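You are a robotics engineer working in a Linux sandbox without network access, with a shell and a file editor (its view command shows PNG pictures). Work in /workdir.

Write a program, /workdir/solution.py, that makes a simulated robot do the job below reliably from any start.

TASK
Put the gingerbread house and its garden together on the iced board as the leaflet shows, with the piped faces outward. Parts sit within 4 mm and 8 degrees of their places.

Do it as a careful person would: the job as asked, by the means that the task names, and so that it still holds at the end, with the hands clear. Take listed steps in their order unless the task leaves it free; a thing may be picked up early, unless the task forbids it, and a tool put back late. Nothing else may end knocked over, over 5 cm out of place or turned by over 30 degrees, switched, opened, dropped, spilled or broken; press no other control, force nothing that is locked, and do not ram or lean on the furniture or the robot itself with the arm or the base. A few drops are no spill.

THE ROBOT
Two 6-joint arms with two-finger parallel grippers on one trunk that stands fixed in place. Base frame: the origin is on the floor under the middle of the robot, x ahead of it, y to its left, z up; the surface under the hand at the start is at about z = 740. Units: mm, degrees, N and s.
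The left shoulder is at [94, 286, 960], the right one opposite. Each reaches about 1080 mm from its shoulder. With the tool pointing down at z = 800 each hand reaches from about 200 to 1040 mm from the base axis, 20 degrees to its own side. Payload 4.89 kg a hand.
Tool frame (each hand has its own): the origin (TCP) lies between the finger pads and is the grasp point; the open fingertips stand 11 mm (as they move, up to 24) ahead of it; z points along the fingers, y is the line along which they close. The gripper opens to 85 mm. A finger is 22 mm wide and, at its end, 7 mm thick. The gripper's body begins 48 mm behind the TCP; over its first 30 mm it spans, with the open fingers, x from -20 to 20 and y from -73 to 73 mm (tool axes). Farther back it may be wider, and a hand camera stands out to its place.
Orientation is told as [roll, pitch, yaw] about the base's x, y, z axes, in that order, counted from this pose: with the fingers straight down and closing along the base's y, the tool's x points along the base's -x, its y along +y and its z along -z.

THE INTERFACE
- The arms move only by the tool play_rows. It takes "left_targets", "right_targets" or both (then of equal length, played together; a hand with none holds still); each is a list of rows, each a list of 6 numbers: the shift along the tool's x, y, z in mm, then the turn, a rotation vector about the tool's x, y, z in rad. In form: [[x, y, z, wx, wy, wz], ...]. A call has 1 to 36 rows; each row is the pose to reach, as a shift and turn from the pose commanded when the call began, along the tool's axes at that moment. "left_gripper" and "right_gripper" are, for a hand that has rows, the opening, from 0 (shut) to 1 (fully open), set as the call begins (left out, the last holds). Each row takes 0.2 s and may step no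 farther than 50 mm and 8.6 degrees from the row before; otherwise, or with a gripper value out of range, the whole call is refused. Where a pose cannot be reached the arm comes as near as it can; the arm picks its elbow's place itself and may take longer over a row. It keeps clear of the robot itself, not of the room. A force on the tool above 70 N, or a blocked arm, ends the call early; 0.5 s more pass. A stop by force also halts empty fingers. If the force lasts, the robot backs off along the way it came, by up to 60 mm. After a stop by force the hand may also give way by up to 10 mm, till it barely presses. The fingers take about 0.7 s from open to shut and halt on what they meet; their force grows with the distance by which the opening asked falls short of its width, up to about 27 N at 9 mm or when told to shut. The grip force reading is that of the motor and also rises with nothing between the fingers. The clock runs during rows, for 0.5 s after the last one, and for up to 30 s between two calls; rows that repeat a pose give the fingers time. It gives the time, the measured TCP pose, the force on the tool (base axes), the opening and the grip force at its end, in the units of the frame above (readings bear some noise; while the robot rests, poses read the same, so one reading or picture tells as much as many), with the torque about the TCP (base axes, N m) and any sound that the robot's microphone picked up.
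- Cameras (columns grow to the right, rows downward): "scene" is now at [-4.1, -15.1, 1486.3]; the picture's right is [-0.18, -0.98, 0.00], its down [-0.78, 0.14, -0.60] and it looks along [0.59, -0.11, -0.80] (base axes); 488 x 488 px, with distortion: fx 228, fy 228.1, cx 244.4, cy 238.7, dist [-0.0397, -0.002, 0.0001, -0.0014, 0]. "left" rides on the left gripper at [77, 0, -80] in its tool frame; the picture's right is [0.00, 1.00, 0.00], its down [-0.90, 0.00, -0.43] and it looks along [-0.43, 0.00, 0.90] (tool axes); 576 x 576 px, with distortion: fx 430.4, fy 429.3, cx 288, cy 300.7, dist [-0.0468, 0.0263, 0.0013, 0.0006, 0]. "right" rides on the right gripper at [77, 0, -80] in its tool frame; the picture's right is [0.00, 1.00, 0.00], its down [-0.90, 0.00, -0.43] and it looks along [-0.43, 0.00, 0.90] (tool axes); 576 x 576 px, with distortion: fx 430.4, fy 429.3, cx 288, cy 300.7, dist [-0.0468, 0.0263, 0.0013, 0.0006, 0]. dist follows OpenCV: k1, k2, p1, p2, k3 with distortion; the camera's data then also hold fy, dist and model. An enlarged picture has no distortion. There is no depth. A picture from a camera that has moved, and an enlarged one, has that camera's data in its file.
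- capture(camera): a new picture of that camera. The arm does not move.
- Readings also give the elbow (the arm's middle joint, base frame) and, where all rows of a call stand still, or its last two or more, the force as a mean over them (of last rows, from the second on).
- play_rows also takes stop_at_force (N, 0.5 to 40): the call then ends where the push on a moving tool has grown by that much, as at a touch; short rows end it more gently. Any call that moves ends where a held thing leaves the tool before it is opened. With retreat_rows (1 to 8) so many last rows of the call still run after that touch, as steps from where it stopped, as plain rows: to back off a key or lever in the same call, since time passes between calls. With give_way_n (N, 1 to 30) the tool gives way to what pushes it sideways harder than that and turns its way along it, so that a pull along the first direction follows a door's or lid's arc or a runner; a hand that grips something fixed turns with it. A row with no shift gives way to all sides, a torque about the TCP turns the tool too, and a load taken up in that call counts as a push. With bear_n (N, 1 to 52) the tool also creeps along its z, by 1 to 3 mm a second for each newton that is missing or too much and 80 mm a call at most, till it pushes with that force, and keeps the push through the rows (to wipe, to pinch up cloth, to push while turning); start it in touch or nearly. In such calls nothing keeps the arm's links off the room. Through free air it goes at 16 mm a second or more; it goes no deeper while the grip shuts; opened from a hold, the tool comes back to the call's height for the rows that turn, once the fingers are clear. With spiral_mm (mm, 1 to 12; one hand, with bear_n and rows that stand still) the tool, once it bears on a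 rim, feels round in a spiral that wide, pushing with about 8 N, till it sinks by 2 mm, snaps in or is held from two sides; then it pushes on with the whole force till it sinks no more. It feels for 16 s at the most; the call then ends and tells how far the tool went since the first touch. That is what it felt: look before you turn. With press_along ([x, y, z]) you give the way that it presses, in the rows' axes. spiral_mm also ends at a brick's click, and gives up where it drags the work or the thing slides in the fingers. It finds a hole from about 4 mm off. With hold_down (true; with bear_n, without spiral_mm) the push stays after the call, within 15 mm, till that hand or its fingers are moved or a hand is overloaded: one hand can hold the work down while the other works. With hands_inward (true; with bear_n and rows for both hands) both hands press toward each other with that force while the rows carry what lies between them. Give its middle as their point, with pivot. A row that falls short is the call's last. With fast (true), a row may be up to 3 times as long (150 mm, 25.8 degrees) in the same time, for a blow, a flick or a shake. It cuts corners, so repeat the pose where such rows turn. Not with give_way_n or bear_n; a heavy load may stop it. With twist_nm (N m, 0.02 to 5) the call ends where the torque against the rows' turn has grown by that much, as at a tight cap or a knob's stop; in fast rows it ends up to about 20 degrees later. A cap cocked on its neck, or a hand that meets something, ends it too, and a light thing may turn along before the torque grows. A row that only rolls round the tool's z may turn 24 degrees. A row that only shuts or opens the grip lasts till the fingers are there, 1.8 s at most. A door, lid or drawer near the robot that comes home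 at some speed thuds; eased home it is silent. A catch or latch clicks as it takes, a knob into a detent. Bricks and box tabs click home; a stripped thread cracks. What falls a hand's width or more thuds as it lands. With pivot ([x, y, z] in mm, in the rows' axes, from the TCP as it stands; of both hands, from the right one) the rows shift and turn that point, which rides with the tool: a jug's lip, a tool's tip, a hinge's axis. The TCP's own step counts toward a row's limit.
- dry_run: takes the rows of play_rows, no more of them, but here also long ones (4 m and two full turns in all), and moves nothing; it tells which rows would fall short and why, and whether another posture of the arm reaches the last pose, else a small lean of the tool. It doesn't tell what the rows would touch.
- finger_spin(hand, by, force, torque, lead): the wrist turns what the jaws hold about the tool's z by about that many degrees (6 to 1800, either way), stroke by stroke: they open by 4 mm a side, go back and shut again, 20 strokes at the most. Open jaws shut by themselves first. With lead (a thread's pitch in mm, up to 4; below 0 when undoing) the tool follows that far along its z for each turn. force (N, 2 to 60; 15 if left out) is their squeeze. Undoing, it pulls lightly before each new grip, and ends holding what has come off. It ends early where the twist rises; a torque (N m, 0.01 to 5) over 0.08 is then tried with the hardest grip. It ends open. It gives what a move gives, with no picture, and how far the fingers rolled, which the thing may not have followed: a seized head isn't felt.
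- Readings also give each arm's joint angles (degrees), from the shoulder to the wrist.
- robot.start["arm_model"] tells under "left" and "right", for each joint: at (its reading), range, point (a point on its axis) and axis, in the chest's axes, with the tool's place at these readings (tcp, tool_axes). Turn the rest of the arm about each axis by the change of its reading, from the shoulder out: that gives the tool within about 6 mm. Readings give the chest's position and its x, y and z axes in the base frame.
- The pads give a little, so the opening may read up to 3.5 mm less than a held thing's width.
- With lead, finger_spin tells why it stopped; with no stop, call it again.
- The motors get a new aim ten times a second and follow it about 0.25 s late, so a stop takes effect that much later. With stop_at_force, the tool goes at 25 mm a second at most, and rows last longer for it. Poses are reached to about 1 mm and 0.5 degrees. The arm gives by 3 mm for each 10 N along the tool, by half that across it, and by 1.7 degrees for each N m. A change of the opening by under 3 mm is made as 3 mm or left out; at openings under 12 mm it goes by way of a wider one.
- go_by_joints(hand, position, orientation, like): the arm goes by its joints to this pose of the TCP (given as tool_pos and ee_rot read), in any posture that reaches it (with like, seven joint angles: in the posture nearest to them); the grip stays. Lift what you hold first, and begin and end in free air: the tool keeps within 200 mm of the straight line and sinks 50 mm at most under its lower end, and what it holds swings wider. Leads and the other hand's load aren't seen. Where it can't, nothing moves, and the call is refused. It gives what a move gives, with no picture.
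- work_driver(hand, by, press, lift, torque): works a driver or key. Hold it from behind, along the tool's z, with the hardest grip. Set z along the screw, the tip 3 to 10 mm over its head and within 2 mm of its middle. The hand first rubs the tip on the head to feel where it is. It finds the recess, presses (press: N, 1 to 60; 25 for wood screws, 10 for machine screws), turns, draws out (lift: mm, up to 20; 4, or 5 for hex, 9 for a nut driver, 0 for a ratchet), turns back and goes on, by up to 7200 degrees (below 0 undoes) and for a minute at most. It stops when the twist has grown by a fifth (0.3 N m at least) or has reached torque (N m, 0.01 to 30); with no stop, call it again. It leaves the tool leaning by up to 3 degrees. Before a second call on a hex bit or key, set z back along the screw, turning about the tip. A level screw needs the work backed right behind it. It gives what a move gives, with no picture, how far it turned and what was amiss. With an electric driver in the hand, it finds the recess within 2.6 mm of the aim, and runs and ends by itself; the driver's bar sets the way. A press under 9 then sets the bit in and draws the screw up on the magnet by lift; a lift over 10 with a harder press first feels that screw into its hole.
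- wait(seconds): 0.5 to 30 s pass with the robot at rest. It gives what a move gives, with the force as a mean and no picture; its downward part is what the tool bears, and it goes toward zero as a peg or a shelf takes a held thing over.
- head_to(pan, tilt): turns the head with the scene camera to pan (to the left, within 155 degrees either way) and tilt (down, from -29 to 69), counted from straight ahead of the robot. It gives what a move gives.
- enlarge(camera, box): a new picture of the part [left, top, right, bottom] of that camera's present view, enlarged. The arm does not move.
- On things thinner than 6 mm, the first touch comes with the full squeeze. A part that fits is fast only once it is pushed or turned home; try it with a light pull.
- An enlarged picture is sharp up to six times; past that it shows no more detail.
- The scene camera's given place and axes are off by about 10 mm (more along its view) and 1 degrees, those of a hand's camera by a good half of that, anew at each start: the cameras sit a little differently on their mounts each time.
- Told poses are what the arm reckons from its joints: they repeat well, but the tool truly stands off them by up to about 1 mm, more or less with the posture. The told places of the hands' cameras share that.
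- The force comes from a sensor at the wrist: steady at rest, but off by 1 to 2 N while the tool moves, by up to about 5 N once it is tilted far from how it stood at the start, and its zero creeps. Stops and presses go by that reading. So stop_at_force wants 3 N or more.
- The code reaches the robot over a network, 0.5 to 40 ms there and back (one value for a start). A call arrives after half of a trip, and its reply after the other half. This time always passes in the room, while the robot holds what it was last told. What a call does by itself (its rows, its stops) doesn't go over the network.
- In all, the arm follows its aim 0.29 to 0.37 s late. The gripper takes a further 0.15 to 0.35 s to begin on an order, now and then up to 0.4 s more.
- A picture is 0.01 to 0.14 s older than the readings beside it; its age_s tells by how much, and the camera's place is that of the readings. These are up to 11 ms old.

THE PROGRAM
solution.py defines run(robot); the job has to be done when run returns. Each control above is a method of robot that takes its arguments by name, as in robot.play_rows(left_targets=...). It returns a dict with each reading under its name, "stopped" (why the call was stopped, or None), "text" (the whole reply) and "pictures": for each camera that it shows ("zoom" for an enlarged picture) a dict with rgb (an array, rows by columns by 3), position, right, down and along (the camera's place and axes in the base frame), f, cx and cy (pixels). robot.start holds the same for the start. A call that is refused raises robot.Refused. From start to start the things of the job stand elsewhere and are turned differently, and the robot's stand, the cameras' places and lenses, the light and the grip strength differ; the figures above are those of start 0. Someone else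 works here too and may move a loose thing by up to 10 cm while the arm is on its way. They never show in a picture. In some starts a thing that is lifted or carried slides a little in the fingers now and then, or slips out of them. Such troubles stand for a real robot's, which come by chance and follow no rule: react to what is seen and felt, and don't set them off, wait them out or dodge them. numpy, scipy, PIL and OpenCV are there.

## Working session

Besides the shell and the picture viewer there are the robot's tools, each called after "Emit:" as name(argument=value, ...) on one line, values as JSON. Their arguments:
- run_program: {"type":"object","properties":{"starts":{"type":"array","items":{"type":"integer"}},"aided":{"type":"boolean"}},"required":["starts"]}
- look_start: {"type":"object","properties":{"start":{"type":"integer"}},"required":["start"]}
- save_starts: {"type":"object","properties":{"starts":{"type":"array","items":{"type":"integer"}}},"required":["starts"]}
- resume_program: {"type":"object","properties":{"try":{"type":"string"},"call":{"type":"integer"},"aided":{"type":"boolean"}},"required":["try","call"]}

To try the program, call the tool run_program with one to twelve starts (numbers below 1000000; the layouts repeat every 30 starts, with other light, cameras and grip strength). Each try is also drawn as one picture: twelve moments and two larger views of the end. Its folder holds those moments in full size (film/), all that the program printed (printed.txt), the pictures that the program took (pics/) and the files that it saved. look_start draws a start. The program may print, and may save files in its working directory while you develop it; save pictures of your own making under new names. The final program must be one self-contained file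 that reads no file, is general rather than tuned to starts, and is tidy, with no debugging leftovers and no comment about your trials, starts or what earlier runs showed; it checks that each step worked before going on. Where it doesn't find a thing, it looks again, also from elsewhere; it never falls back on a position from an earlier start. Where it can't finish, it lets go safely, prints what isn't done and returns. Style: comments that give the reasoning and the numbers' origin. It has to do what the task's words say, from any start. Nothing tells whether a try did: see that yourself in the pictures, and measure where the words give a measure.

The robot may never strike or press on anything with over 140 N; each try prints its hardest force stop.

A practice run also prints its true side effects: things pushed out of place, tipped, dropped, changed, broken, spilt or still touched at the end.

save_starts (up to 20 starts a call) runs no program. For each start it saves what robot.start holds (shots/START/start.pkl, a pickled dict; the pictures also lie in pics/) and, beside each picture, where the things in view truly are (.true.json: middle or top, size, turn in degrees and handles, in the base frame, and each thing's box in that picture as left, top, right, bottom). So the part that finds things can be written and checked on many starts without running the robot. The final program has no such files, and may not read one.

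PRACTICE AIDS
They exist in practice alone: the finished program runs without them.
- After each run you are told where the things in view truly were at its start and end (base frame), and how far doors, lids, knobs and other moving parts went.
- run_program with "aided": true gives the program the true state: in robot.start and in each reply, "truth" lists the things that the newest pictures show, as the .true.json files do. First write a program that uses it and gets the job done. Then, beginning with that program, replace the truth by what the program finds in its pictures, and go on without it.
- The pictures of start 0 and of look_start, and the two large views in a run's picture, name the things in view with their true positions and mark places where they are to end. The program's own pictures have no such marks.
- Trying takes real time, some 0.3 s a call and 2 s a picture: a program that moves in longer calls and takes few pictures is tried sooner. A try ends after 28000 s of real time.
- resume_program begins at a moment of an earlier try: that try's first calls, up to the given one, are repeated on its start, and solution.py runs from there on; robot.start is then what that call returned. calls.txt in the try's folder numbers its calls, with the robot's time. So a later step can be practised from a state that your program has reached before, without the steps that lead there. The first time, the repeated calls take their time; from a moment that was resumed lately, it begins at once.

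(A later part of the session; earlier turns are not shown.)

```bash
cd /workdir && cat src/c_vision.py
```

```text
# -------------------------------------------------------------------- vision
# Things are found by laying their models' outlines on the edges in the pictures.


def ratio(a, b):
    return (a - b) / (a + b + 12.0)  # the 12 keeps grain in dark places from counting as colour


# For each material: a picture feature that is higher on it than beside it, and the least step that counts.
# Hues are cut off at about that of white, or piping would pass for biscuit in front of something green.
CUES = {
    "biscuit": (lambda c: ratio(c[..., 0], c[..., 1]).clip(0.04), 0.07),
    "green": (lambda c: ratio(c[..., 1], c[..., 0]).clip(0), 0.07),
    "wood": (lambda c: ratio(c[..., 0], c[..., 2]), 0.08),
    "red": (lambda c: ratio(c[..., 0], c[..., 1]).clip(0.04), 0.12),
    "yellow": (lambda c: ratio(c[..., 1], c[..., 2]), 0.08),
    "sugar": (lambda c: np.log(c[..., 2] + 12), 0.08),
    "sheet": (lambda c: np.log(c.mean(-1) + 12), 0.04),
    "icing": (lambda c: np.log(c.mean(-1) + 12), 0.04),
    "ink": (lambda c: -np.log(c[..., 2] + 12), 0.15),
    "hole": (lambda c: -np.log(c.mean(-1) + 12), 0.1),
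}
# How far (mm) a material's edges may seem to lie from their places: the sheet's silver rim may show dark or bright.
ROUGHNESS = {"sheet": 4.0, "wood": 1.0, "icing": 0.7, "rim": 0.7}


class Shot:
    """One picture, freed of distortion, with the places of its camera and the tools, and the robot's own bodies."""

    def __init__(self, camera, picture):
        self.camera, self.tools, self.limbs = camera, {}, []
        axes = np.array([picture["right"], picture["down"], picture["along"]], float).T
        self.told = frame(Rotation.from_matrix(axes).as_matrix(), picture["position"])
        self.f, self.centre = picture["f"], np.array([picture["cx"], picture["cy"]], float)
        rgb = np.ascontiguousarray(picture["rgb"])
        if "dist" in picture:
            lens = np.array([[self.f, 0, picture["cx"]], [0, picture["fy"], picture["cy"]], [0, 0, 1]])
            pinhole = lens.copy()
            pinhole[1, 1] = self.f
            rgb = cv2.undistort(rgb, lens, np.asarray(picture["dist"], float), None, pinhole)
        self.rgb = cv2.GaussianBlur(rgb.astype(np.float32), (0, 0), 0.7)
        self.size = np.array(rgb.shape[1::-1])

    def pixels(self, points):
        """Pixels of points given in the camera's frame."""
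        return points[..., :2] / np.maximum(points[..., 2:], 1.0) * self.f + self.centre

    def rays(self, pixels):
        flat = (np.asarray(pixels, float) - self.centre) / self.f
        return unit(np.concatenate([flat, np.ones_like(flat[..., :1])], -1))

    def shows(self, pixels, margin=0):
        return np.all((pixels >= margin) & (pixels <= self.size - 1 - margin), -1)

    def colours(self, pixels):
        """Colours at an array (rows, columns, 2) of pixels."""
        at = pixels.astype(np.float32)
        return cv2.remap(self.rgb, at[..., 0], at[..., 1], cv2.INTER_CUBIC, borderMode=cv2.BORDER_REPLICATE).clip(0)


class Sight:
    """What the cameras can tell about the bodies, given each camera's error on its mount."""

    def __init__(self, bodies):
        self.mounts = {camera: np.eye(4) for camera in ("scene", "left", "right")}
        # How far the mounts may be off, as the robot's notes tell it, until they have been measured.
        self.doubts = {"left": (6, 6, 8, 0.6, 0.6, 0.6), "right": (6, 6, 8, 0.6, 0.6, 0.6), "scene": (9, 9, 12, 1, 1, 1)}
        self.bodies = bodies

    def eye(self, shot):
        return shot.told @ self.mounts[shot.camera]

    def seen_from(self, shot, body):
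        """The body's pose in the camera's frame."""
        return inv(self.eye(shot)) @ (shot.tools[body.hand] @ body.pose if body.hand else body.pose)

    def cast(self, shot, rays):
        distance, material = np.full(len(rays), np.inf), np.full(len(rays), "", "U8")
        for body in self.bodies + shot.limbs:
            if body.pose is not None:
                back = inv(self.seen_from(shot, body))
                d, m = body.cast(back[:3, 3], rays @ back[:3, :3].T)
                material, distance = np.where(d < distance, m, material), np.minimum(d, distance)
        return distance, material

    def outline(self, shot, body):
        """The visible samples of a body's outline: points on the body, outward picture normals, materials."""
        pose = self.seen_from(shot, body)
        points = apply(pose, body.edges[:, 0])
        along, first, second = np.moveaxis(body.edges[:, 1:] @ pose[:3, :3].T, 1, 0)
        sight = unit(points)
        keep = (np.sum(first * sight, 1) * np.sum(second * sight, 1) < 0) & (points[:, 2] > 20)
        keep &= (np.abs(np.sum(along * sight, 1)) < 0.97) & shot.shows(shot.pixels(points), 6)
        points, along, sight, material = points[keep], along[keep], sight[keep], body.edge_materials[keep]
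        across = np.cross(along, sight)
        across *= np.sign(np.sum(across * (first + second)[keep], 1))[:, None]
        normals, pixels = unit(across[:, :2]), shot.pixels(points)
        depth = np.linalg.norm(points, axis=1)
        probes = np.concatenate([pixels + normals * offset for offset in (-2, 0, 3)])
        distance, hit = (a.reshape(3, -1) for a in self.cast(shot, shot.rays(probes)))
        # The edge must not be hidden, nor lie against more of its own material (a joint between two pieces).
        clear = (distance[1] > depth - 1.5) & ((distance[0] > depth - 12) | (hit[0] == material))
        clear &= (distance[2] > depth - 6) & (hit[2] != material)
        return body.edges[keep, 0][clear], normals[clear], material[clear]

    def match(self, shot, body, outline, reach):
        """For an outline's samples: the pixel of the matching edge within `reach` pixels, and whether there is one."""
        points, normals, material = outline
        pixels = shot.pixels(apply(self.seen_from(shot, body), points))
        if not len(points):
            return pixels, np.zeros(0, bool)
        offsets = np.arange(-reach - 3, reach + 3.1, 0.5)
        line = pixels[:, None] + normals[:, None] * offsets[:, None]
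        beside = normals[:, None, ::-1] * (1, -1)
        profile = np.mean([shot.colours(line + beside * k) for k in (-1, 0, 1)], 0)
        slope = np.linalg.norm(profile[:, 7:-5] - profile[:, 5:-7], axis=2)
        score = np.where(slope > 4, slope, 0)
        for name, (feature, least) in CUES.items():
            rows = material == name
            if rows.any():
                value = feature(profile[rows])
                step = (value[:, :-12] + value[:, 2:-10] - value[:, 10:-2] - value[:, 12:]) / 2
                score[rows] = np.where(step > least, np.sqrt(score[rows]) * np.minimum(step, 4 * least), 0)
        offsets = offsets[6:-6]
        peak = np.zeros_like(score, bool)
        peak[:, 1:-1] = (slope[:, 1:-1] >= slope[:, :-2]) & (slope[:, 1:-1] > slope[:, 2:])
        score = score * peak * np.exp(-0.5 * (offsets / reach) ** 2) * shot.shows(line[:, 6:-6], 3)
        best = score.argmax(1).clip(1, len(offsets) - 2)
        before, top, after = (slope[np.arange(len(best)), best + k] for k in (-1, 0, 1))
        fine = offsets[best] + 0.25 * (before - after) / np.minimum(before - 2 * top + after, -1e-6)
        found = score.max(1) > 0
        return pixels + normals * np.where(found, fine, 0)[:, None], found

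    def fit(self, shots, bodies, free, reaches=(10, 6, 3, 2)):
        """Move bodies and camera mounts until the bodies' outlines lie on the edges in the shots.

        `free` maps a body or a camera's name to the spread expected along and about its own three axes (0 holds
        it). A body takes along what it carries. Returns, per body, the share of its outline that was matched.
        """
        pairs = list(itertools.product(shots, bodies))
        keys = list(free)
        spread = np.array([np.r_[free[k][:3], np.radians(free[k][3:])] for k in keys]).ravel()
        prior = [self.mounts[k] if isinstance(k, str) else k.local @ k.pivot for k in keys]
        state, outlines, hits = np.zeros(len(spread)), None, {}
        for reach in reaches:
            if outlines is None or reach > 2:
                outlines = [self.outline(shot, body) for shot, body in pairs]
            matches = [self.match(*pair, outline, reach) for pair, outline in zip(pairs, outlines)]
            for _ in range(4):
                normal, pull = np.eye(len(state)), -state / np.maximum(spread, 1e-12)
                hits = {body: [] for body in bodies}
                for (shot, body), (points, normals, material), (targets, found) in zip(pairs, outlines, matches):
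                    if not len(points):
                        continue
                    seen = apply(self.seen_from(shot, body), points)
                    miss = np.sum((targets - shot.pixels(seen)) * normals, 1)
                    scale = shot.f / seen[:, 2]  # pixels to the mm
                    rough = sum(mm * (material == name) for name, mm in ROUGHNESS.items()) * scale
                    hits[body] += list((found & (np.abs(miss) < np.maximum(1.5, 0.6 * scale)))[rough < 8])
                    slope = np.c_[normals, -np.sum(normals * seen[:, :2], 1) / seen[:, 2]] * scale[:, None]
                    rows = np.zeros((len(points), len(state)))
                    for key in {body, body.carrier, shot.camera} & set(keys):
                        back = np.eye(4) if key == shot.camera else inv(self.seen_from(shot, key) @ key.pivot)
                        own = slope @ back[:3, :3].T * (-1 if key == shot.camera else 1)
                        rows[:, 6 * keys.index(key):][:, :6] = np.c_[own, cross(apply(back, seen), own)]
                    rows *= spread
                    # Neighbouring samples err alike, so each counts as if it were off by 2 pixels.
                    weight = found / (1 + (miss / max(0.7, reach / 4)) ** 2) / (2.0 ** 2 + rough ** 2)
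                    normal += rows.T @ (rows * weight[:, None])
                    pull += rows.T @ (weight * miss)
                state += spread * np.linalg.solve(normal, pull)
                for i, key in enumerate(keys):
                    moved = prior[i] @ from_step(state[6 * i:6 * i + 6])
                    if isinstance(key, str):
                        self.mounts[key] = moved
                    else:
                        key.local = moved @ inv(key.pivot)
        return {body: np.sum(hit) / max(len(hit), 12) for body, hit in hits.items()}
```

```bash
cd /workdir && cat src/d_arm.py src/e_plan.py
```

```text
# ---------------------------------------------------------- arms and grippers
# Link lengths are those of robot.start["arm_model"]; the joint that never moves is left out.

HANDS = ("left", "right")
UPPER_ARM, FOREARM, WRIST, HAND_LENGTH, OFFSET = 425.0, 392.0, 100.0, 242.0, 134.0
DOWN = np.diag([-1.0, 1.0, -1.0])  # the tool's axes at roll = pitch = yaw = 0
# Inside the joints' ranges, and clear of the stretched elbow and the straight wrist, where the arm is hard to steer.
JOINT_LOW = np.array([-120, -60, 8, -55, 22, -173.5])
JOINT_HIGH = np.array([120, 105, 150, 200, 158, 173.5])
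# The hand camera in the tool frame: the picture's right, down and view, and its place.
CAMERA = frame(np.array([[0, 1, 0], [-0.9018, 0, -0.4322], [-0.4322, 0, 0.9018]]).T, (76.9, 0, -79.1))


def shoulder_of(hand):
    return np.array([60.0, -420.0 if hand == "right" else 420.0, 960.0])


def dot(a, b):
    return np.einsum("...i,...i", a, b)


def joints_for(hand, tools):
    """Joint angles (..., 6) with the elbow up for tool poses (..., 4, 4); NaN where the arm is too short."""
    side = 1 if hand == "right" else -1
    x, z = tools[..., :3, 0], tools[..., :3, 2]
    wrist = tools[..., :3, 3] - HAND_LENGTH * z - shoulder_of(hand)
    with np.errstate(invalid="ignore"):
        swing = np.arctan2(wrist[..., 1], wrist[..., 0])
        swing = swing - np.arcsin(OFFSET * side / np.linalg.norm(wrist[..., :2], axis=-1))
        out = np.stack([np.cos(swing), np.sin(swing), 0 * swing], -1)
        across = cross(Z, out)
        link = unit(cross(z, across))
        forearm_end = wrist - WRIST * link
        far, high = dot(forearm_end, out), forearm_end[..., 2]
        elbow = np.arccos((far ** 2 + high ** 2 - UPPER_ARM ** 2 - FOREARM ** 2) / (2 * UPPER_ARM * FOREARM))
    lift = np.arctan2(far, high) - np.arctan2(FOREARM * np.sin(elbow), UPPER_ARM + FOREARM * np.cos(elbow))
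    nod = lift + elbow - np.arctan2(-link[..., 2], dot(link, out))
    lean = np.arccos(np.clip(side * dot(z, across), -1, 1))
    roll = side * np.arctan2(-dot(x, cross(z, link)), -dot(x, link))
    return np.degrees(np.stack([side * swing, lift, elbow, nod, lean, roll], -1))


def in_range(joints):
    return np.all((joints >= JOINT_LOW) & (joints <= JOINT_HIGH), -1)


def skeleton(hand, joints):
    """Tool poses, and the arm's links as (start, end, radius), for joint angles (..., 6)."""
    side = 1 if hand == "right" else -1
    swing, lift, elbow, nod, lean, roll = np.moveaxis(np.radians(joints)[..., None], -2, 0)
    out = np.cos(swing) * X + np.sin(side * swing) * Y
    across = side * cross(Z, out)
    pitch = lift + elbow - nod
    link = out * np.cos(pitch) - Z * np.sin(pitch)
    z = across * np.cos(lean) - (Z * np.cos(pitch) + out * np.sin(pitch)) * np.sin(lean)
    x = -link * np.cos(roll) - cross(z, link) * np.sin(side * roll)
    root = shoulder_of(hand) + 0 * out
    bend = root + UPPER_ARM * (out * np.sin(lift) + Z * np.cos(lift))
    end = bend + FOREARM * (out * np.sin(lift + elbow) + Z * np.cos(lift + elbow))
    wrist = end + OFFSET * across + WRIST * link
    tools = np.tile(np.eye(4), (*x.shape[:-1], 1, 1))
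    tools[..., :3, :] = np.stack([x, cross(z, x), z, wrist + HAND_LENGTH * z], -1)
    links = [(root + 138 * across, bend + 138 * across, 50), (bend + 147 * across, bend + 27 * across, 58),
             (bend + 7 * across, end + 7 * across, 39), (end - 13 * across, end + OFFSET * across, 41),
             (end + OFFSET * across - 20 * link, wrist, 41), (wrist - 20 * z, wrist + 105 * z, 41)]
    return tools, links


def tip_reach(opening):
    """How far the fingertips stand ahead of the TCP: they swing on 57.5 mm links, from 11 when open to 24."""
    return np.sqrt(57.5 ** 2 - (opening / 2 - 5.7) ** 2) - 33.1


def fingers(opening):
    """Both fingers with their links, as measured on pictures of one hand taken by the other."""
    def bar(a, b, half_width):
        return [(x, y + 6.5 * np.cos(t), z + 6.5 * np.sin(t))
                for x in (-half_width, half_width) for y, z in (a, b) for t in np.arange(8) * np.pi / 4]

    face, tip, crank = opening / 2, tip_reach(opening), np.radians(39 - 45.8 * opening / 85)
    knuckle = (30.6 + 31.7 * np.cos(crank), -83.5 + 31.7 * np.sin(crank))
    bone = ((7.5, 7, 6), (7.5, 12.5, 8), (13.5, 31, 48), (13.5, 31, 56), (13.5, 2, 50))
    finger = [list(itertools.product((-11, 11), (face, face + 7), (tip - 37.5, tip))),
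              [(side * x, face + y, tip - z) for x, y, z in bone for side in (-1, 1)],
              bar((face + 25.5, tip - 51), knuckle, 14), bar((13.2, -77.5), (face + 7.5, tip - 44.5), 19.5),
              bar((30.6, -83.5), knuckle, 6)]
    return [np.multiply(piece, (1, side, 1)) for piece in finger for side in (-1, 1)]


@functools.lru_cache(None)
def gripper(opening, hand=None):
    """The fingers with the palm, the plug on its one side, the camera on the other, and the wrist's flange."""
    pieces = [[(x, side * y, z) for x in (-16, 16) for side in (-1, 1) for y, z in ((14, -48), (43, -78), (38, -100))],
              list(itertools.product((-56, -30), (-17, 17), (-121, -83))),
              [(x, y, z) for y in (-14, 14) for x, z in ((86, -83), (62, -94), (37, -126), (73, -118), (98, -105))]]
    solids = [Solid(piece, "gripper", fitted=False) for piece in fingers(opening) + pieces]
    solids.append(rod((0, 0, -100), (0, 0, -165), 39, "gripper", fitted=False))
    return Body("gripper", solids, pose=np.eye(4), hand=hand)


def arm_at(hand, tool):
    """The arm's links, for what they hide in a picture."""
    links = skeleton(hand, np.nan_to_num(joints_for(hand, tool)))[1]
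    return Body("arm", [rod(a + unit(a - b) * r, b + unit(b - a) * r / 2, r, "arm", 8, fitted=False) for a, b, r in links],
                pose=np.eye(4))


@functools.lru_cache(None)
def skin(body):
    """Points about 6 mm apart on a body's surface, with all its corners."""
    points = [body.corners]
    for solid in body.solids:
        for a, b, c in solid.corners[ConvexHull(solid.corners).simplices]:
            u, v = np.meshgrid(*(np.linspace(0, 1, int(np.linalg.norm(p - a) / 3) + 2) for p in (b, c)))
            points.append((a + u[..., None] * (b - a) + v[..., None] * (c - a))[u + v <= 1.001])
    points = np.concatenate(points)
    kept = np.unique(np.round(points / 6), axis=0, return_index=True)[1]
    return points[np.union1d(kept, np.arange(len(body.corners)))]


def clearance(points, radius, bodies, far):
    """The least gap of balls of a radius (one, or one each) to the table and the bodies, up to `far`."""
    radius = np.broadcast_to(radius, points.shape[:-1]).ravel()
    points = np.ascontiguousarray(points.reshape(-1, 3).T)  # numpy is much faster along rows
    least = min(far, np.min(points[2] - radius) - TABLE)
    if not bodies:
        return least
    poses = np.array([body.pose for body in bodies])
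    middles = np.einsum("nij,nj->ni", poses[:, :3, :3], [body.middle for body in bodies]) + poses[:, :3, 3]
    spans = np.einsum("nij,nj->ni", np.abs(poses[:, :3, :3]), [body.half for body in bodies])
    apart = np.maximum(points.min(1) - middles - spans, middles - spans - points.max(1)).max(1) - radius.max()
    for i in np.argsort(apart):
        if apart[i] >= least or least < -3:
            break
        body, local = bodies[i], poses[i, :3, :3].T @ (points - poses[i, :3, 3:])
        near = (np.abs(local - body.middle[:, None]) - body.half[:, None]).max(0) - radius < least
        if near.any():
            least = min(least, np.min(body.distance(local[:, near].T) - radius[near]))
    return least


def arm_clearance(hand, joints, bodies, far):
    """The least gap of an arm's links, taken as strings of balls, for joint angles (n, 6)."""
    centres, radii = [], []
    for (start, end, radius), count in zip(skeleton(hand, joints)[1], (16, 6, 20, 8, 6, 6)):
        centres.append(start[:, None] + (end - start)[:, None] * np.linspace(0, 1, count)[:, None])
        radii += [radius] * count
    return clearance(np.concatenate(centres, 1), np.array(radii), bodies, far)


def swept(points, poses):
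    """Points (m, 3) as they stand at each of some poses (n, 4, 4)."""
    poses = np.asarray(poses)
    return points @ poses[:, :3, :3].transpose(0, 2, 1) + poses[:, None, :3, 3]


# ------------------------------------------------------------------ planning
# A part goes from rest to rest in one hand. Where no single grasp suits both its rest and its place, it is
# set down on a rack in between and taken anew. Costs are plain scores: 1 is a slight drawback.

BACK = 55.0   # the empty hand comes and goes this far along its fingers
REGRASP = 7.0

# The tool's pose in the part's frame, the part's width between the pads, and the jaws' opening to come and go.
Grasp = collections.namedtuple("Grasp", "tool width opening cost")
# A pose of the part at rest, and the shifts (base axes) by which it leaves that pose; the first just frees it.
Seat = collections.namedtuple("Seat", "pose way cost")
Move = collections.namedtuple("Move", "hand grasp take put last")


def grasps_at(tips, width, cost, play=9):
    """The two grasps, camera on either side, whose fingertips stand at a pose with z against the approach."""
    tool = tips @ frame(DOWN) @ shift(0, 0, -tip_reach(width))
    return [Grasp(tool @ turn(Z, angle), width, width + play, cost) for angle in (0, 180)]


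def biscuit_grasps(part):
    """Grasps of the two faces, all round the upper outline; large pad contact near the middle is best."""
    grasps = []
    pad = np.array([(x, 0, z) for x in np.arange(-10, 11, 2) for z in np.arange(1, 37, 2)])  # 4 mm2 each
    fine = part.kind == "fence"  # it has the least room, so it gets the most choice and the narrowest jaws
    for lean, aside in itertools.product(np.arange(-60, 61, 7.5 if fine else 15), range(-60, 61, 5 if fine else 10)):
        start = shift(part.middle) @ turn(Y, lean) @ shift(aside, 0, 200)
        entry = part.cast(start[:3, 3], -start[None, :3, 2])[0][0]
        for depth in (11, 15, 20, 26, 32) if np.isfinite(entry) else ():
            tips = start @ shift(0, 0, -entry - depth)
            touching = apply(tips, pad)[part.distance(apply(tips, pad)) < 0]
            if len(touching) >= 40 and touching[:, 2].min() > 16:
                cost = (lean / 40) ** 2 + (touching[:, 0].mean() / 30) ** 2 + 150 / len(touching)
                grasps += grasps_at(tips, 7, cost, 6 if fine else 9)
    return grasps


def candy_grasps():
    """The pads' lowest corner reaches only a little past the middle, as the roofs' edges stand there."""
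    grasps = []
    for x, lean, roll in itertools.product((0, -20, 20, -45, 45), range(-45, 46, 15), range(-30, 31, 15)):
        edge = -11 * np.sign(lean)
        tips = turn(X, roll) @ shift(x, 0, -4 - abs(lean) / 25) @ turn(Y, lean) @ shift(edge, 0, 0)
        grasps += grasps_at(tips, 10, (lean / 25) ** 2 + (roll / 20) ** 2 + (x / 40) ** 2)
    return grasps


def lollipop_grasps():
    """Grasps of the ball. To stand a lying lollipop up, the hand takes it at a slant, pointing along the stick."""
    grasps = []
    for lean in (0, 12, -12, 24, -24, 36, -36):
        grasps += grasps_at(turn(Y, lean) @ shift(0, 0, -14), 23, (lean / 25) ** 2)
    for swing, lean in itertools.product(range(0, 360, 15), (0, 12, 22, 30, 38, 46, 54)):
        if abs(np.sin(np.radians(swing))) < 0.9:  # else the stick would meet a pad
            # The pad's lower corner stays 2.3 mm above the ground. Shallow grasps, also with one finger
            # raised, are for a ball that lies against an edge.
            inset = (BALL - 2.3) / (np.cos(np.radians(lean)) + np.sin(np.radians(lean)))
            for roll, depth in ((0, inset), (0, 4.5), (16, 4), (-16, 4))[:4 if lean < 40 else 1]:
                tips = inv(LYING) @ turn(Z, swing) @ turn(Y, -lean) @ turn(X, roll)
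                cost = 0.5 + (lean / 50) ** 2 + 4 * np.sin(np.radians(swing)) ** 2 + (3 if depth < 5 else 0)
                grasps += grasps_at(tips @ shift(11 - inset, 0, -depth), 23, cost)
    # The nearer the stick comes to the line of sight, the more of it the ball hides from the hand's camera.
    angles = [np.degrees(np.arccos(unit(apply(grasp.tool, CAMERA[:3, 3]))[2])) for grasp in grasps]
    return [grasp._replace(cost=grasp.cost + max(55 - angle, 0) / 6) for grasp, angle in zip(grasps, angles)]


@functools.lru_cache(None)
def grasps_of(part):
    grasps = {"candy": candy_grasps, "lollipop": lollipop_grasps}.get(part.kind, lambda: biscuit_grasps(part))()
    return [g for g in grasps if gripper(g.opening).distance(apply(inv(g.tool), skin(part))).min() > 0.5]


def straight_up(pose, height, cost=0.0):
    return Seat(pose, np.array([Z * height, Z * (height + 18)]), cost)


def lolls(part, pose):
    """Whether this is a lollipop that lies on its side."""
    return part.kind == "lollipop" and pose[2, 2] < 0.9


def seats_at(part, pose, height=17):
    """The seats that are one and the same rest, as the part's shape doesn't tell them apart."""
    if lolls(part, pose):
        side = unit(np.cross(pose[:3, 2], Z))
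        pose = frame(np.c_[np.cross(side, pose[:3, 2]), side, pose[:3, 2]], pose[:3, 3])
    elif part.kind == "lollipop":
        return [straight_up(shift(pose[:3, 3]) @ turn(Z, angle), height) for angle in range(0, 360, 15)]
    if part.kind == "candy":
        side = unit(np.cross(Z, pose[:3, 0]))
        pose = frame(np.c_[pose[:3, 0], side, np.cross(pose[:3, 0], side)], pose[:3, 3])
        return [straight_up(pose @ turn(Z, end) @ turn(X, roll), height) for end in (0, 180) for roll in (0, -15, 15)]
    return [straight_up(pose, height)]


def final_seats(part, place):
    """How a part may be let go so that it ends at its place."""
    if part.kind == "gable":  # it comes down past the whole height of the walls
        return seats_at(part, place, 74)
    if part.kind == "candy":  # the fingers can't follow it all the way into the ridge
        return seats_at(part, shift(0, 0, 5) @ place)
    if part.kind == "roof":  # with its top raised, a finger under it clears the other roof
        return [straight_up(place @ turn(X, angle), 14, angle / 8) for angle in range(0, 25, 4)]
    if part.kind == "fence":
        # It may come in level under the roofs' overhang, lean away from them, and drop the last few mm.
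        front = -place[:3, 1] * 35
        ways = ([Z * 17, Z * 35], [Z * 17, front + Z * 17, front + Z * 50])
        return [Seat(shift(0, 0, short) @ place @ turn(X, lean), np.array(way) - Z * short,
                     (short + lean + len(way)) / 3) for short, lean, way in itertools.product((0, 4), (0, 4), ways)]
    return seats_at(part, place)


def spare_rests(part, racks, others, spots):
    """Free places where the part can wait for a new grasp: on the racks, or at bare `spots` of the table."""
    garden = racks[1].pose
    if part.kind == "lollipop":
        poses = [garden @ shift(x, -60, RACK_FLOOR + STICK) for x in (-40, 40)]
        poses += [shift(spot + Z * BALL) @ turn(Z, angle) @ LYING
                  for spot in (*apply(garden, [(0, -60, RACK_FLOOR)]), *spots) for angle in range(0, 360, 20)]
    elif part.kind == "candy":
        poses = [garden @ shift(x, y, 24) for x in (-40, 40) for y in (0, 60, 120)]
    else:
        slots = [rack.pose @ shift(x, y, RACK_FLOOR) for rack in racks for y in rack.slots
                 for x in ((0,) if part.half[0] > 30 else (-45, 0, 45))]
        poses = [slot @ turn(Z, angle) for slot in slots for angle in (0, 180)]
    loose = [body for body in others if body not in racks]
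    return [seats_at(part, pose) for pose in poses
            if clearance(apply(shift(0, 0, 9) @ pose, skin(part)), 0, loose, 8) >= 8
            and (pose[2, 2] > 0.9 or clearance(apply(shift(0, 0, 4) @ pose, skin(part)), 0, racks, 3) >= 3)]


def strain(hand, tools):
    """The cost of reaching tool poses: endless out of reach, and growing toward the joints' limits."""
    joints = joints_for(hand, tools)
    room = np.minimum(joints - JOINT_LOW, JOINT_HIGH - joints)
    return np.where(in_range(joints), np.sum((1 - room / (20, 20, 20, 20, 20, 4)).clip(0) ** 2, -1) * 2, np.inf)


def crowding(hand, grasp, seat, others):
    """The cost of how near arm and hand come to other things at a seat, empty and loaded; endless if too near."""
    tool = seat.pose @ grasp.tool
    empty = [tool @ shift(0, 0, -back) for back in (0, 12, 30, BACK)]
    corners = np.r_[[np.zeros(3)], seat.way]
    loaded = [shift(a + (b - a) * k) @ tool for a, b in zip(corners, corners[1:]) for k in (0.5, 1)]
    room = 8.0
    for poses, every in (([tool], 5), ([tool], 1), (empty[1:], 1), (loaded, 1)):
        points = skin(gripper(grasp.width if poses is loaded else grasp.opening))[::every]
        # The fingertips' places are known best; all behind them gets a margin.
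        room = clearance(swept(points, poses), np.where(points[:, 2] > 16, 0, 1.0), others, room)
        if room < 0.5:
            return np.inf
        if every > 1:
            arm = arm_clearance(hand, joints_for(hand, np.array([tool, empty[-1], loaded[-1]])), others, 35)
            if arm < 4:
                return np.inf
    return 10 / (room + 0.5) - 10 / 8.5 + 100 / arm - 100 / 35


def plan_moves(part, goal, spares, others, shunned=(), at_first=None):
    """The cheapest moves that bring a part, from its rest or from a hand, to a seat of the goal, and their cost.

    This is Dijkstra's search over rests and grasps. Crowding is slow to work out, so that is only done when a
    candidate comes to the front of the queue. `shunned` lists the hands and tool poses at which something has
    gone wrong. With `at_first`, the first move is made among these bodies instead, and only to a spare rest.
    """
    holds = [part.hold(), part.grasp] if part.hand else []
    grasps = holds + grasps_of(part)
    tools = np.array([grasp.tool for grasp in grasps])
    rests = [[] if part.hand else seats_at(part, part.pose), goal, *spares]
    seats = [seat for rest in rests for seat in rest]
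    rest_of = np.repeat(np.arange(len(rests)), [len(rest) for rest in rests])
    cost = np.zeros((2, len(grasps), len(seats)))
    for (h, hand), (s, seat) in itertools.product(enumerate(HANDS), enumerate(seats)):
        at = seat.pose @ tools
        ends = np.array([at, at @ shift(0, 0, -BACK), *(shift(v) @ at for v in seat.way)])
        # With the fingers nearer to level than 25 degrees, the wrist would come too close to the table.
        cost[h, :, s] = np.where(at[:, 2, 2] < -0.42, strain(hand, ends).max(0) + seat.cost, np.inf)
        for tool in (tool for other, tool in shunned if other == hand):
            cost[h, :, s] += 6 * (np.sum(((at - tool) / (0.4, 0.4, 0.4, 15)) ** 2, (1, 2)) < 1)
        if holds:  # a lollipop can be laid down as it was taken, however it has turned in the fingers since
            cost[h, 0 if lolls(part, seat.pose) else 1, s] = np.inf
    put_cost = np.where(rest_of == 0, np.inf, cost + np.where(rest_of == 1, 0, REGRASP))
    ahead = put_cost.min(2)
    queue, order, done = [], itertools.count(), set()

    def push(total, guess, *entry):
        if np.isfinite(total + guess):
            heapq.heappush(queue, (total + guess, next(order), total, guess, *entry))

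    def take_from(rest, total, path):
        for h, g, s in np.argwhere(np.isfinite(cost + ahead[..., None]) & (rest_of == rest)):
            if g >= len(holds):
                push(total + grasps[g].cost + cost[h, g, s], ahead[h, g], False, (*path, (h, g, s)))

    @functools.lru_cache(None)
    def crowded(h, g, s, early):
        return np.inf if early and rest_of[s] == 1 else crowding(HANDS[h], grasps[g], seats[s], early or others)

    for g in range(len(holds)):
        push(0.0, 0.0, True, ((HANDS.index(part.hand), g, 0),))
    take_from(0, 0.0, ())
    while queue:
        _, _, total, guess, checked, path = heapq.heappop(queue)
        h, g, s = path[-1]
        holding = len(path) % 2
        early = tuple(at_first) if at_first and len(path) <= 2 else None
        state = (h, g, bool(early)) if holding else rest_of[s]
        if state in done:
            continue
        if not checked:
            push(total + crowded(h, g, s, early), guess, True, path)
            continue
        done.add(state)
        if holding:
            for s in np.flatnonzero(np.isfinite(put_cost[h, g])):
                push(total + put_cost[h, g, s], 0.0, False, (*path, (h, g, s)))
        elif state == 1:
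            return total, [Move(HANDS[h], grasps[g], seats[s], seats[to], rest_of[to] == 1)
                           for (h, g, s), (_, _, to) in zip(path[::2], path[1::2])]
        else:
            take_from(state, total, path)
    return np.inf, []


def open_spots(kit, count=5):
    """Places on the table amid the kit, well apart, with room for a lollipop and the fingers round it."""
    hull = ConvexHull(np.concatenate([apply(body.pose, body.corners)[:, :2] for body in kit])).equations
    grid = np.array([(x, y, TABLE) for x in range(300, 1000, 15) for y in range(-700, 700, 15)])
    grid = grid[(grid[:, :2] @ hull[:, :2].T + hull[:, 2]).max(1) < -30]
    room = np.min([body.distance(apply(inv(body.pose), grid + Z * 5)) - 25 * (body.name == "leaflet") for body in kit], 0)
    spots = []
    while len(spots) < count and room.max() > 32:
        spots.append(grid[room.argmax()])
        room[np.linalg.norm(grid - spots[-1], axis=1) < 110] = 0
    return spots


def raised(hand, joints, level):
    """The arm swung up about its shoulder, keeping the tool's attitude, until the TCP is at a level."""
    steps = joints - np.outer(np.arange(0, 60, 0.5), (0, 1, 0, 1, 0, 0))
    steps = steps[:max(1, np.argmin(np.r_[np.all((steps > JOINT_LOW - 1)[:, [1, 3]], 1), False]))]
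    return steps[np.argmax(np.r_[skeleton(hand, steps[:-1])[0][:, 2, 3] >= level, True])]


def between(hand, start, end):
    """Joint angles after one posture up to another, so close that the tool steps 35 mm or 7 degrees at most."""
    tools = skeleton(hand, np.linspace(start, end, 21))[0]
    most = max(max(distance / 35, angle / 7) for distance, angle in map(gap, tools, tools[1:]))
    return np.linspace(start, end, int(20 * most + 0.999) + 1)[1:]


def plan_route(hand, start, goal, points, bodies):
    """The tool poses of the lowest clear way up, across and down; None if there is none.

    `points` are those of the gripper and its load, in the tool frame.
    """
    def room(joints):
        finer = np.r_[joints, (joints[1:] + joints[:-1]) / 2]
        hand_room = min(clearance(apply(tool, points), 0, bodies, 30) for tool in skeleton(hand, finer)[0])
        return np.array([hand_room, arm_clearance(hand, finer, bodies, 30)])

    def climb(pose, level):
        """The way from a pose up to a level; it may be as tight as the pose itself is."""
        foot = joints_for(hand, pose)
        wanted = np.minimum(room(foot[None]) - 2, 6)
        for away in (0 * Z, 60 * Z, -60 * pose[:3, 2]):  # it swings at once, or first goes straight up, or backs off
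            knee = joints_for(hand, shift(away) @ pose)
            if np.isfinite(knee).all():
                leg = np.r_[[foot], between(hand, foot, knee), between(hand, knee, raised(hand, knee, level))]
                if np.all(room(leg) >= wanted):
                    return leg
        return None

    ends = joints_for(hand, np.array([start, goal]))
    if not np.isfinite(ends).all() or room(ends[1:]).min() < 0:
        return None
    for level in range(int(TABLE) + 200, int(TABLE) + 600, 40):
        up, down = climb(start, level), climb(goal, level)
        if up is not None and down is not None:
            across = np.r_[up[-1:], between(hand, up[-1], down[-1])]
            if np.all(room(across) >= 25):
                return skeleton(hand, np.r_[up[1:], across[1:-1], down[::-1]])[0]
    return None
```

```bash
cd /workdir && cat src/f_find.py src/g_robot.py
```

```text
# ------------------------------------------------------------------- searching
# To find a thing anywhere, the pictures are mapped onto level planes over all that the arms can reach.

CELL = 4.0
PLANE = np.stack(np.meshgrid(np.arange(150, 1250, CELL), np.arange(-850, 850, CELL), 0, indexing="ij"), -1)[:, :, 0]


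def plan_view(sight, shot, height):
    """The colours of a shot on the level plane at a height over the table, and where they are valid."""
    pixels = shot.pixels(apply(inv(sight.eye(shot)), PLANE + Z * (TABLE + height))).clip(-9, 9999).astype(np.float32)
    valid = np.ones(shot.size[::-1], np.uint8)
    for body in shot.limbs:
        for corners in (apply(sight.seen_from(shot, body), solid.corners) for solid in body.solids):
            if corners[:, 2].min() > 5:
                cv2.fillConvexPoly(valid, cv2.convexHull(shot.pixels(corners).astype(np.int32)), 0)
    valid = cv2.erode(valid, np.ones((21, 21), np.uint8), borderValue=0)
    return shot.colours(pixels), cv2.remap(valid, pixels[..., 0], pixels[..., 1], cv2.INTER_NEAREST)


def slopes(sight, shots, material, height):
    """Per cell of a plane, the direction in which a material's cue rises, as a vector up to 1 long."""
    # From afar, wood must be told from biscuit as well as from the table: it is the yellower of the two.
    feature, least = (lambda c: c[..., 1] - c[..., 2], 14) if material == "wood" else CUES[material]
    total, count = np.zeros((*PLANE.shape[:2], 2), np.float32), 0.3
    for shot in shots:
        colours, valid = plan_view(sight, shot, height)
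        slope = np.stack(np.gradient(cv2.GaussianBlur(feature(colours), (0, 0), 1.2)), -1) * valid[..., None]
        total += slope / np.sqrt(np.sum(slope ** 2, -1, keepdims=True) + (least / 3) ** 2)
        count = count + valid[..., None]
    return cv2.GaussianBlur((total / count).astype(np.float32), (0, 0), 0.8).transpose(2, 0, 1)


def peaks(scores, count, apart):
    """The indices of the highest points of a map that lie some cells apart."""
    scores = scores.copy()
    for _ in range(count):
        i, j = np.unravel_index(scores.argmax(), scores.shape)
        yield i, j
        scores[max(i - apart, 0):i + apart + 1, max(j - apart, 0):j + apart + 1] = -np.inf


def likely_poses(sight, shots, body, count=3):
    """Poses on the table at which the edges of a body's plainest material lie on steps of that material's cue."""
    material = {"board": "sheet", "leaflet": "ink"}.get(body.name, "wood")
    probes = []
    for solid in (*body.solids, *body.marks):
        for point, along in solid.edges[:, :2] if solid.material == material else ():
            across = unit(np.cross(along, Z))
            probes.append((point, across * np.sign(across @ (point - solid.corners.mean(0)))))
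    points, outward = np.moveaxis(np.random.default_rng(0).permutation(probes)[:90], 1, 0)
    heights = (points[:, 2] / 16).round() * 16
    rim = int(np.linalg.norm(points[:, :2], axis=1).max() / CELL) + 2
    maps = {h: np.pad(slopes(sight, shots, material, h), ((0, 0), (rim, rim), (rim, rim))) for h in set(heights)}
    rows, columns = PLANE.shape[:2]
    angles = np.arange(0, 360, 4)
    scores = np.zeros((len(angles), *PLANE[::2, ::2].shape[:2]), np.float32)
    for score, angle in zip(scores, angles):
        cells = (apply(turn(Z, angle), points) / CELL).round().astype(int) + rim
        for (i, j, _), (x, y, _), h in zip(cells, apply(turn(Z, angle), outward).tolist(), heights):
            slope = maps[h][:, i:i + rows:2, j:j + columns:2]
            score -= x * slope[0] + y * slope[1]
    return [shift(PLANE[2 * i, 2 * j] + Z * TABLE) @ turn(Z, angles[scores[:, i, j].argmax()])
            for i, j in peaks(scores.max(0), count, 2)]


def likely_balls(sight, shots, colour, area, count=4):
    """Places, in an area of the plane, of round spots that have more of a colour than nearly all around them."""
    weights = np.float32((1, -2, 1) if colour == "red" else (-0.2, 1.2, -1))
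    heights = BALL + np.array([0, RACK_FLOOR, 20])  # on the table, on a rack, on its rails or the board
    scores = []
    for height in heights:
        total, seen = 0, 1
        for shot in shots:
            colours, valid = plan_view(sight, shot, height)
            tint = cv2.GaussianBlur(colours @ weights, (0, 0), 0.9)
            ring = [np.roll(tint, (4.4 * heading(a)[:2]).round().astype(int), (0, 1)) for a in range(0, 360, 45)]
            total, seen = total + (tint - np.sort(ring, 0)[-2]).clip(0) * valid, seen + valid
        scores.append(total / seen * area)
    scores = np.array(scores)
    return [PLANE[i, j] + Z * (TABLE + heights[scores[:, i, j].argmax()]) for i, j in peaks(scores.max(0), count, 5)]


def streaks(sight, shot, ball, ways):
    """For directions from a lollipop's ball, how much like its stick the picture looks there.

    The stick is a pale bar that ends at the right length. It may be lighter or darker than what lies behind it,
    but unlike a shadow it has sharp edges. Where it would be in view and isn't, that counts against the direction.
    """
    def colours(points):
        return np.log(shot.colours(shot.pixels(points).clip(-9, 9999)) + 12)

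    def edge(points, outward):
        """From 0 to 1, how plainly the colour changes within 1 mm of some points, more than it does on either side."""
        profile = np.array([colours(points + outward * mm) for mm in np.arange(-3, 4) * 0.7])
        steps = np.linalg.norm(profile[2:] - profile[:-2], axis=-1)
        excess = (steps[1:-1].max(0) - 0.5 * (steps[0] + steps[-1]) - 0.015).clip(0)
        return excess / (excess + 0.05)

    pose = sight.seen_from(shot, ball)
    along = ways[:, None] @ pose[:3, :3].T
    ray = unit(pose[:3, 3] + along * STICK)
    aside = unit(cross(ray, along))
    onward = cross(aside, ray)
    # The tip's outline lies a little beyond its middle when it is seen at a slant.
    stick = pose[:3, 3] + (along * STICK + onward * 2.5 * np.abs(dot(along, ray))[..., None]) * np.linspace(0.3, 1, 12)[:, None]
    inner = colours(stick - onward * 1.5)
    # Warm light tints the stick, but then wood, whose rails are as wide as it is, shows still stronger colour.
    behind = np.minimum(*(np.ptp(colours(stick + side * aside * 5), axis=-1) for side in (-1, 1)))
    pale = ((np.maximum(behind, 0.75) - np.ptp(inner, axis=-1)) / 0.15).clip(0, 1)
    left, right = (edge(stick[:, :-1] + side * aside * 3, side * aside) for side in (-1, 1))
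    score = np.c_[(left + right + np.minimum(left, right)) / 3, 2 * edge(stick[:, -1:], onward)] * pale - 0.25
    # A coarse depth map round the ball tells which places are hidden.
    size = 1.5 * shot.f / pose[2, 3]
    cells, which = np.unique((shot.pixels(stick) / size).round() @ (1, 1j), return_inverse=True)
    pixels = np.c_[cells.real, cells.imag] * size
    depth = np.where(shot.shows(pixels, 6), sight.cast(shot, shot.rays(pixels))[0], 0)[which.reshape(score.shape)]
    seen = depth > np.linalg.norm(stick, axis=-1) - 1.5
    score[:, 2:] -= 3 * (np.linalg.norm(inner[:, 2:] - inner[:, 1:-1], axis=-1) - 0.2).clip(0, 0.3) * seen[:, 1:-1] * seen[:, :-2]
    return np.sum(score * seen, 1) * np.sqrt(1 - dot(along, ray)[:, 0] ** 2)  # a foreshortened bar proves less


def fit_lollipop(sight, shots, part, cameras, trust):
    """Fit the ball, turn the stick to the streak that runs from it, and fit the whole.

    The `cameras` are trued on the ball, so that each of them sees the stick start at the right place. To leave
    the old place of its tip, the stick needs a streak that is better by `trust`. Returns the share of the outline
    that matches.
    """
    ball = Body("ball", part.solids[:1], pose=shift(part.pose[:3, 3]), hand=part.hand)
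    others = Sight([ball if body is part else body for body in sight.bodies])
    others.mounts = sight.mounts
    pixels = int(max(6 * shot.f / np.linalg.norm(sight.seen_from(shot, ball)[:3, 3]) for shot in shots))
    others.fit(shots, [ball], {ball: (5, 1 if part.hand else 5, 5, 0, 0, 0), **cameras}, (pixels + 4, pixels // 2 + 3, 4, 2))
    old = unit(apply(part.pose, -Z * STICK) - ball.pose[:3, 3])
    k = np.arange(8000) + 0.5  # directions about 2.3 degrees apart
    ways = np.sqrt(1 - (1 - k / 4000) ** 2)[:, None] * heading(137.508 * k) + (k / 4000 - 1)[:, None] * Z
    ways = ways[ways @ old > (0.3 if trust else -1)]
    # The stick can't run into anything, but for a hole that it is in already.
    ends = apply(shots[0].tools[part.hand] @ ball.pose if part.hand else ball.pose, ways * (STICK - 4))
    room = [body.distance(apply(inv(body.pose), ends)) for body in sight.bodies
            if body.pose is not None and not body.hand and body is not part]
    ways = np.r_[[old], ways[np.min([ends[:, 2] - TABLE, *room], 0) > -1]]
    off = np.degrees(np.arccos((ways @ old).clip(-1, 1)))
    scores = sum(streaks(others, shot, ball, ways) for shot in shots)
    axis = -ways[np.argmax(scores - trust * np.minimum(off / 15, 1) ** 2)] @ part.pose[:3, :3]
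    part.set(ball.pose @ frame(part.pose[:3, :3]) @ turn(unit(np.cross(Z, axis)), np.degrees(np.arccos(min(axis[2], 1)))),
             part.carrier, part.hand)
    return sight.fit(shots, [part], {part: (0.5, 0.5, 0.5, 3, 3, 0)}, (5, 3, 2))[part]


def find_among(sight, shots, part, poses):
    """Find a part at or near one of some poses; tells whether that worked."""
    tried = [(0.62, part.pose)]  # the least share of the outline that has to match
    for pose in poses:
        part.set(pose)
        tried.append((sight.fit(shots, [part], {part: (12, 2, 2, 6, 3, 3)}, (12, 7, 4, 2))[part], part.pose))
    best = max(tried, key=lambda entry: entry[0])
    part.set(best[1])
    return best is not tried[0]


def find_stand(sight, shots, body):
    """Find the board, a rack or the leaflet anywhere, with what it carries; tells whether that worked."""
    seen = [body] + [other for other in sight.bodies if other.carrier is body]
    angles = (0,) if body.name == "leaflet" else (0, 180)  # a half turn doesn't change the others' outlines
    mounts = sight.mounts
    tried = [(0.62, None, mounts)]  # the least share of the outlines that has to match
    for pose in likely_poses(sight, shots, body):
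        for angle in angles:
            body.set(pose @ turn(Z, angle))
            sight.mounts = dict(mounts)
            shares = sight.fit(shots, seen, {body: (15, 15, 0, 0, 0, 5), **sight.doubts}, (12, 7, 4, 2))
            tried.append((np.mean(list(shares.values())), body.pose, sight.mounts))
        if max(entry[0] for entry in tried) > 0.75:
            break
    _, body.local, sight.mounts = max(tried, key=lambda entry: entry[0])
    return body.pose is not None


# ------------------------------------------------------------------ controls


class Mishap(Exception):
    """A step didn't go as planned."""


class Lost(Mishap):
    """A thing isn't where it was thought to be."""


def polyline(corners, step):
    """Poses from the first corner through the others, at most `step` mm and 4 degrees apart."""
    poses = []
    for start, end in zip(corners, corners[1:]):
        distance, angle = gap(start, end)
        count, whole = int(max(distance / step, angle / 4)) + 1, to_step(inv(start) @ end)
        poses += [start @ from_step(whole * (i + 1) / count) for i in range(count)]
    return poses


class Arms:
    """The robot's controls, in poses of the base frame."""

    def __init__(self, robot):
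        self.robot = robot
        self.read(robot.start)
        self.lenses = {camera: Shot(camera, picture) for camera, picture in robot.start["pictures"].items()}
        self.cameras = {hand: inv(self.tools[hand]) @ self.lenses[hand].told for hand in HANDS}

    def read(self, reply):
        self.reading = reply
        self.tools = {hand: frame(Rotation.from_euler("xyz", reply[hand + "_ee_rot"], degrees=True).as_matrix() @ DOWN,
                                  reply[hand + "_tool_pos"]) for hand in HANDS}
        return reply["stopped"]

    def width(self, hand):
        return self.reading[hand + "_gripper_width"]

    def squeeze(self, hand):
        return self.reading[hand + "_grip_force"]

    def play(self, hand, poses, **options):
        """Pass through poses and rest at the last. Returns why the robot stopped short, if it did."""
        poses = [*poses, poses[-1]]
        for first in range(0, len(poses), 24):  # 24 rows of 7 degrees stay under half a turn
            rows = [to_step(inv(self.tools[hand]) @ pose).tolist() for pose in poses[first:first + 24]]
            if self.read(self.robot.play_rows(**{hand + "_targets": rows}, **options)):
                return self.reading["stopped"]
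        return None

    def line(self, hand, goal, step=12.0, **options):
        return self.play(hand, polyline([self.tools[hand], goal], step), **options)

    @staticmethod
    def must(stopped):
        if stopped:
            raise Mishap(f"the arm stopped: {stopped}")

    def settle(self, hand, goal):
        """Go to a pose and take out what the joints' play leaves over."""
        for _ in range(3):
            stopped = self.line(hand, goal)
            distance, angle = gap(self.tools[hand], goal)
            if stopped or distance + 1.5 * angle < 0.55:  # a degree counts as it does 85 mm from the TCP
                return stopped
        return None

    def feel_in(self, hand):
        """Bear down lightly and feel round for the slot."""
        self.read(self.robot.play_rows(**{hand + "_targets": [[0.0] * 6] * 5}, bear_n=5, spiral_mm=3,
                                       press_along=(-self.tools[hand][2, :3]).tolist()))

    def jaws(self, hand, opening):
        """Move the jaws. They may start late, so wait until they are there or stand still."""
        self.read(self.robot.play_rows(**{hand + "_targets": [[0.0] * 6] * 3, hand + "_gripper": opening / 85}))
        before = np.inf
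        while abs(self.width(hand) - opening) > 1.2 and abs(self.width(hand) - before) > 0.5:
            before = self.width(hand)
            self.wait(0.5)

    def wait(self, seconds):
        self.read(self.robot.wait(seconds=seconds))

    def shoot(self, camera, box=None):
        reply = self.robot.enlarge(camera=camera, box=box) if box else self.robot.capture(camera=camera)
        shot = Shot(camera, reply["pictures"]["zoom" if box else camera])
        if camera in HANDS:  # the camera's place is told more finely than the tool's
            self.tools[camera] = shot.told @ inv(self.cameras[camera])
        shot.tools = dict(self.tools)
        shot.limbs = [body for hand in HANDS
                      for body in (gripper(min(round(self.width(hand)), 85), hand), arm_at(hand, self.tools[hand]))]
        return shot
```

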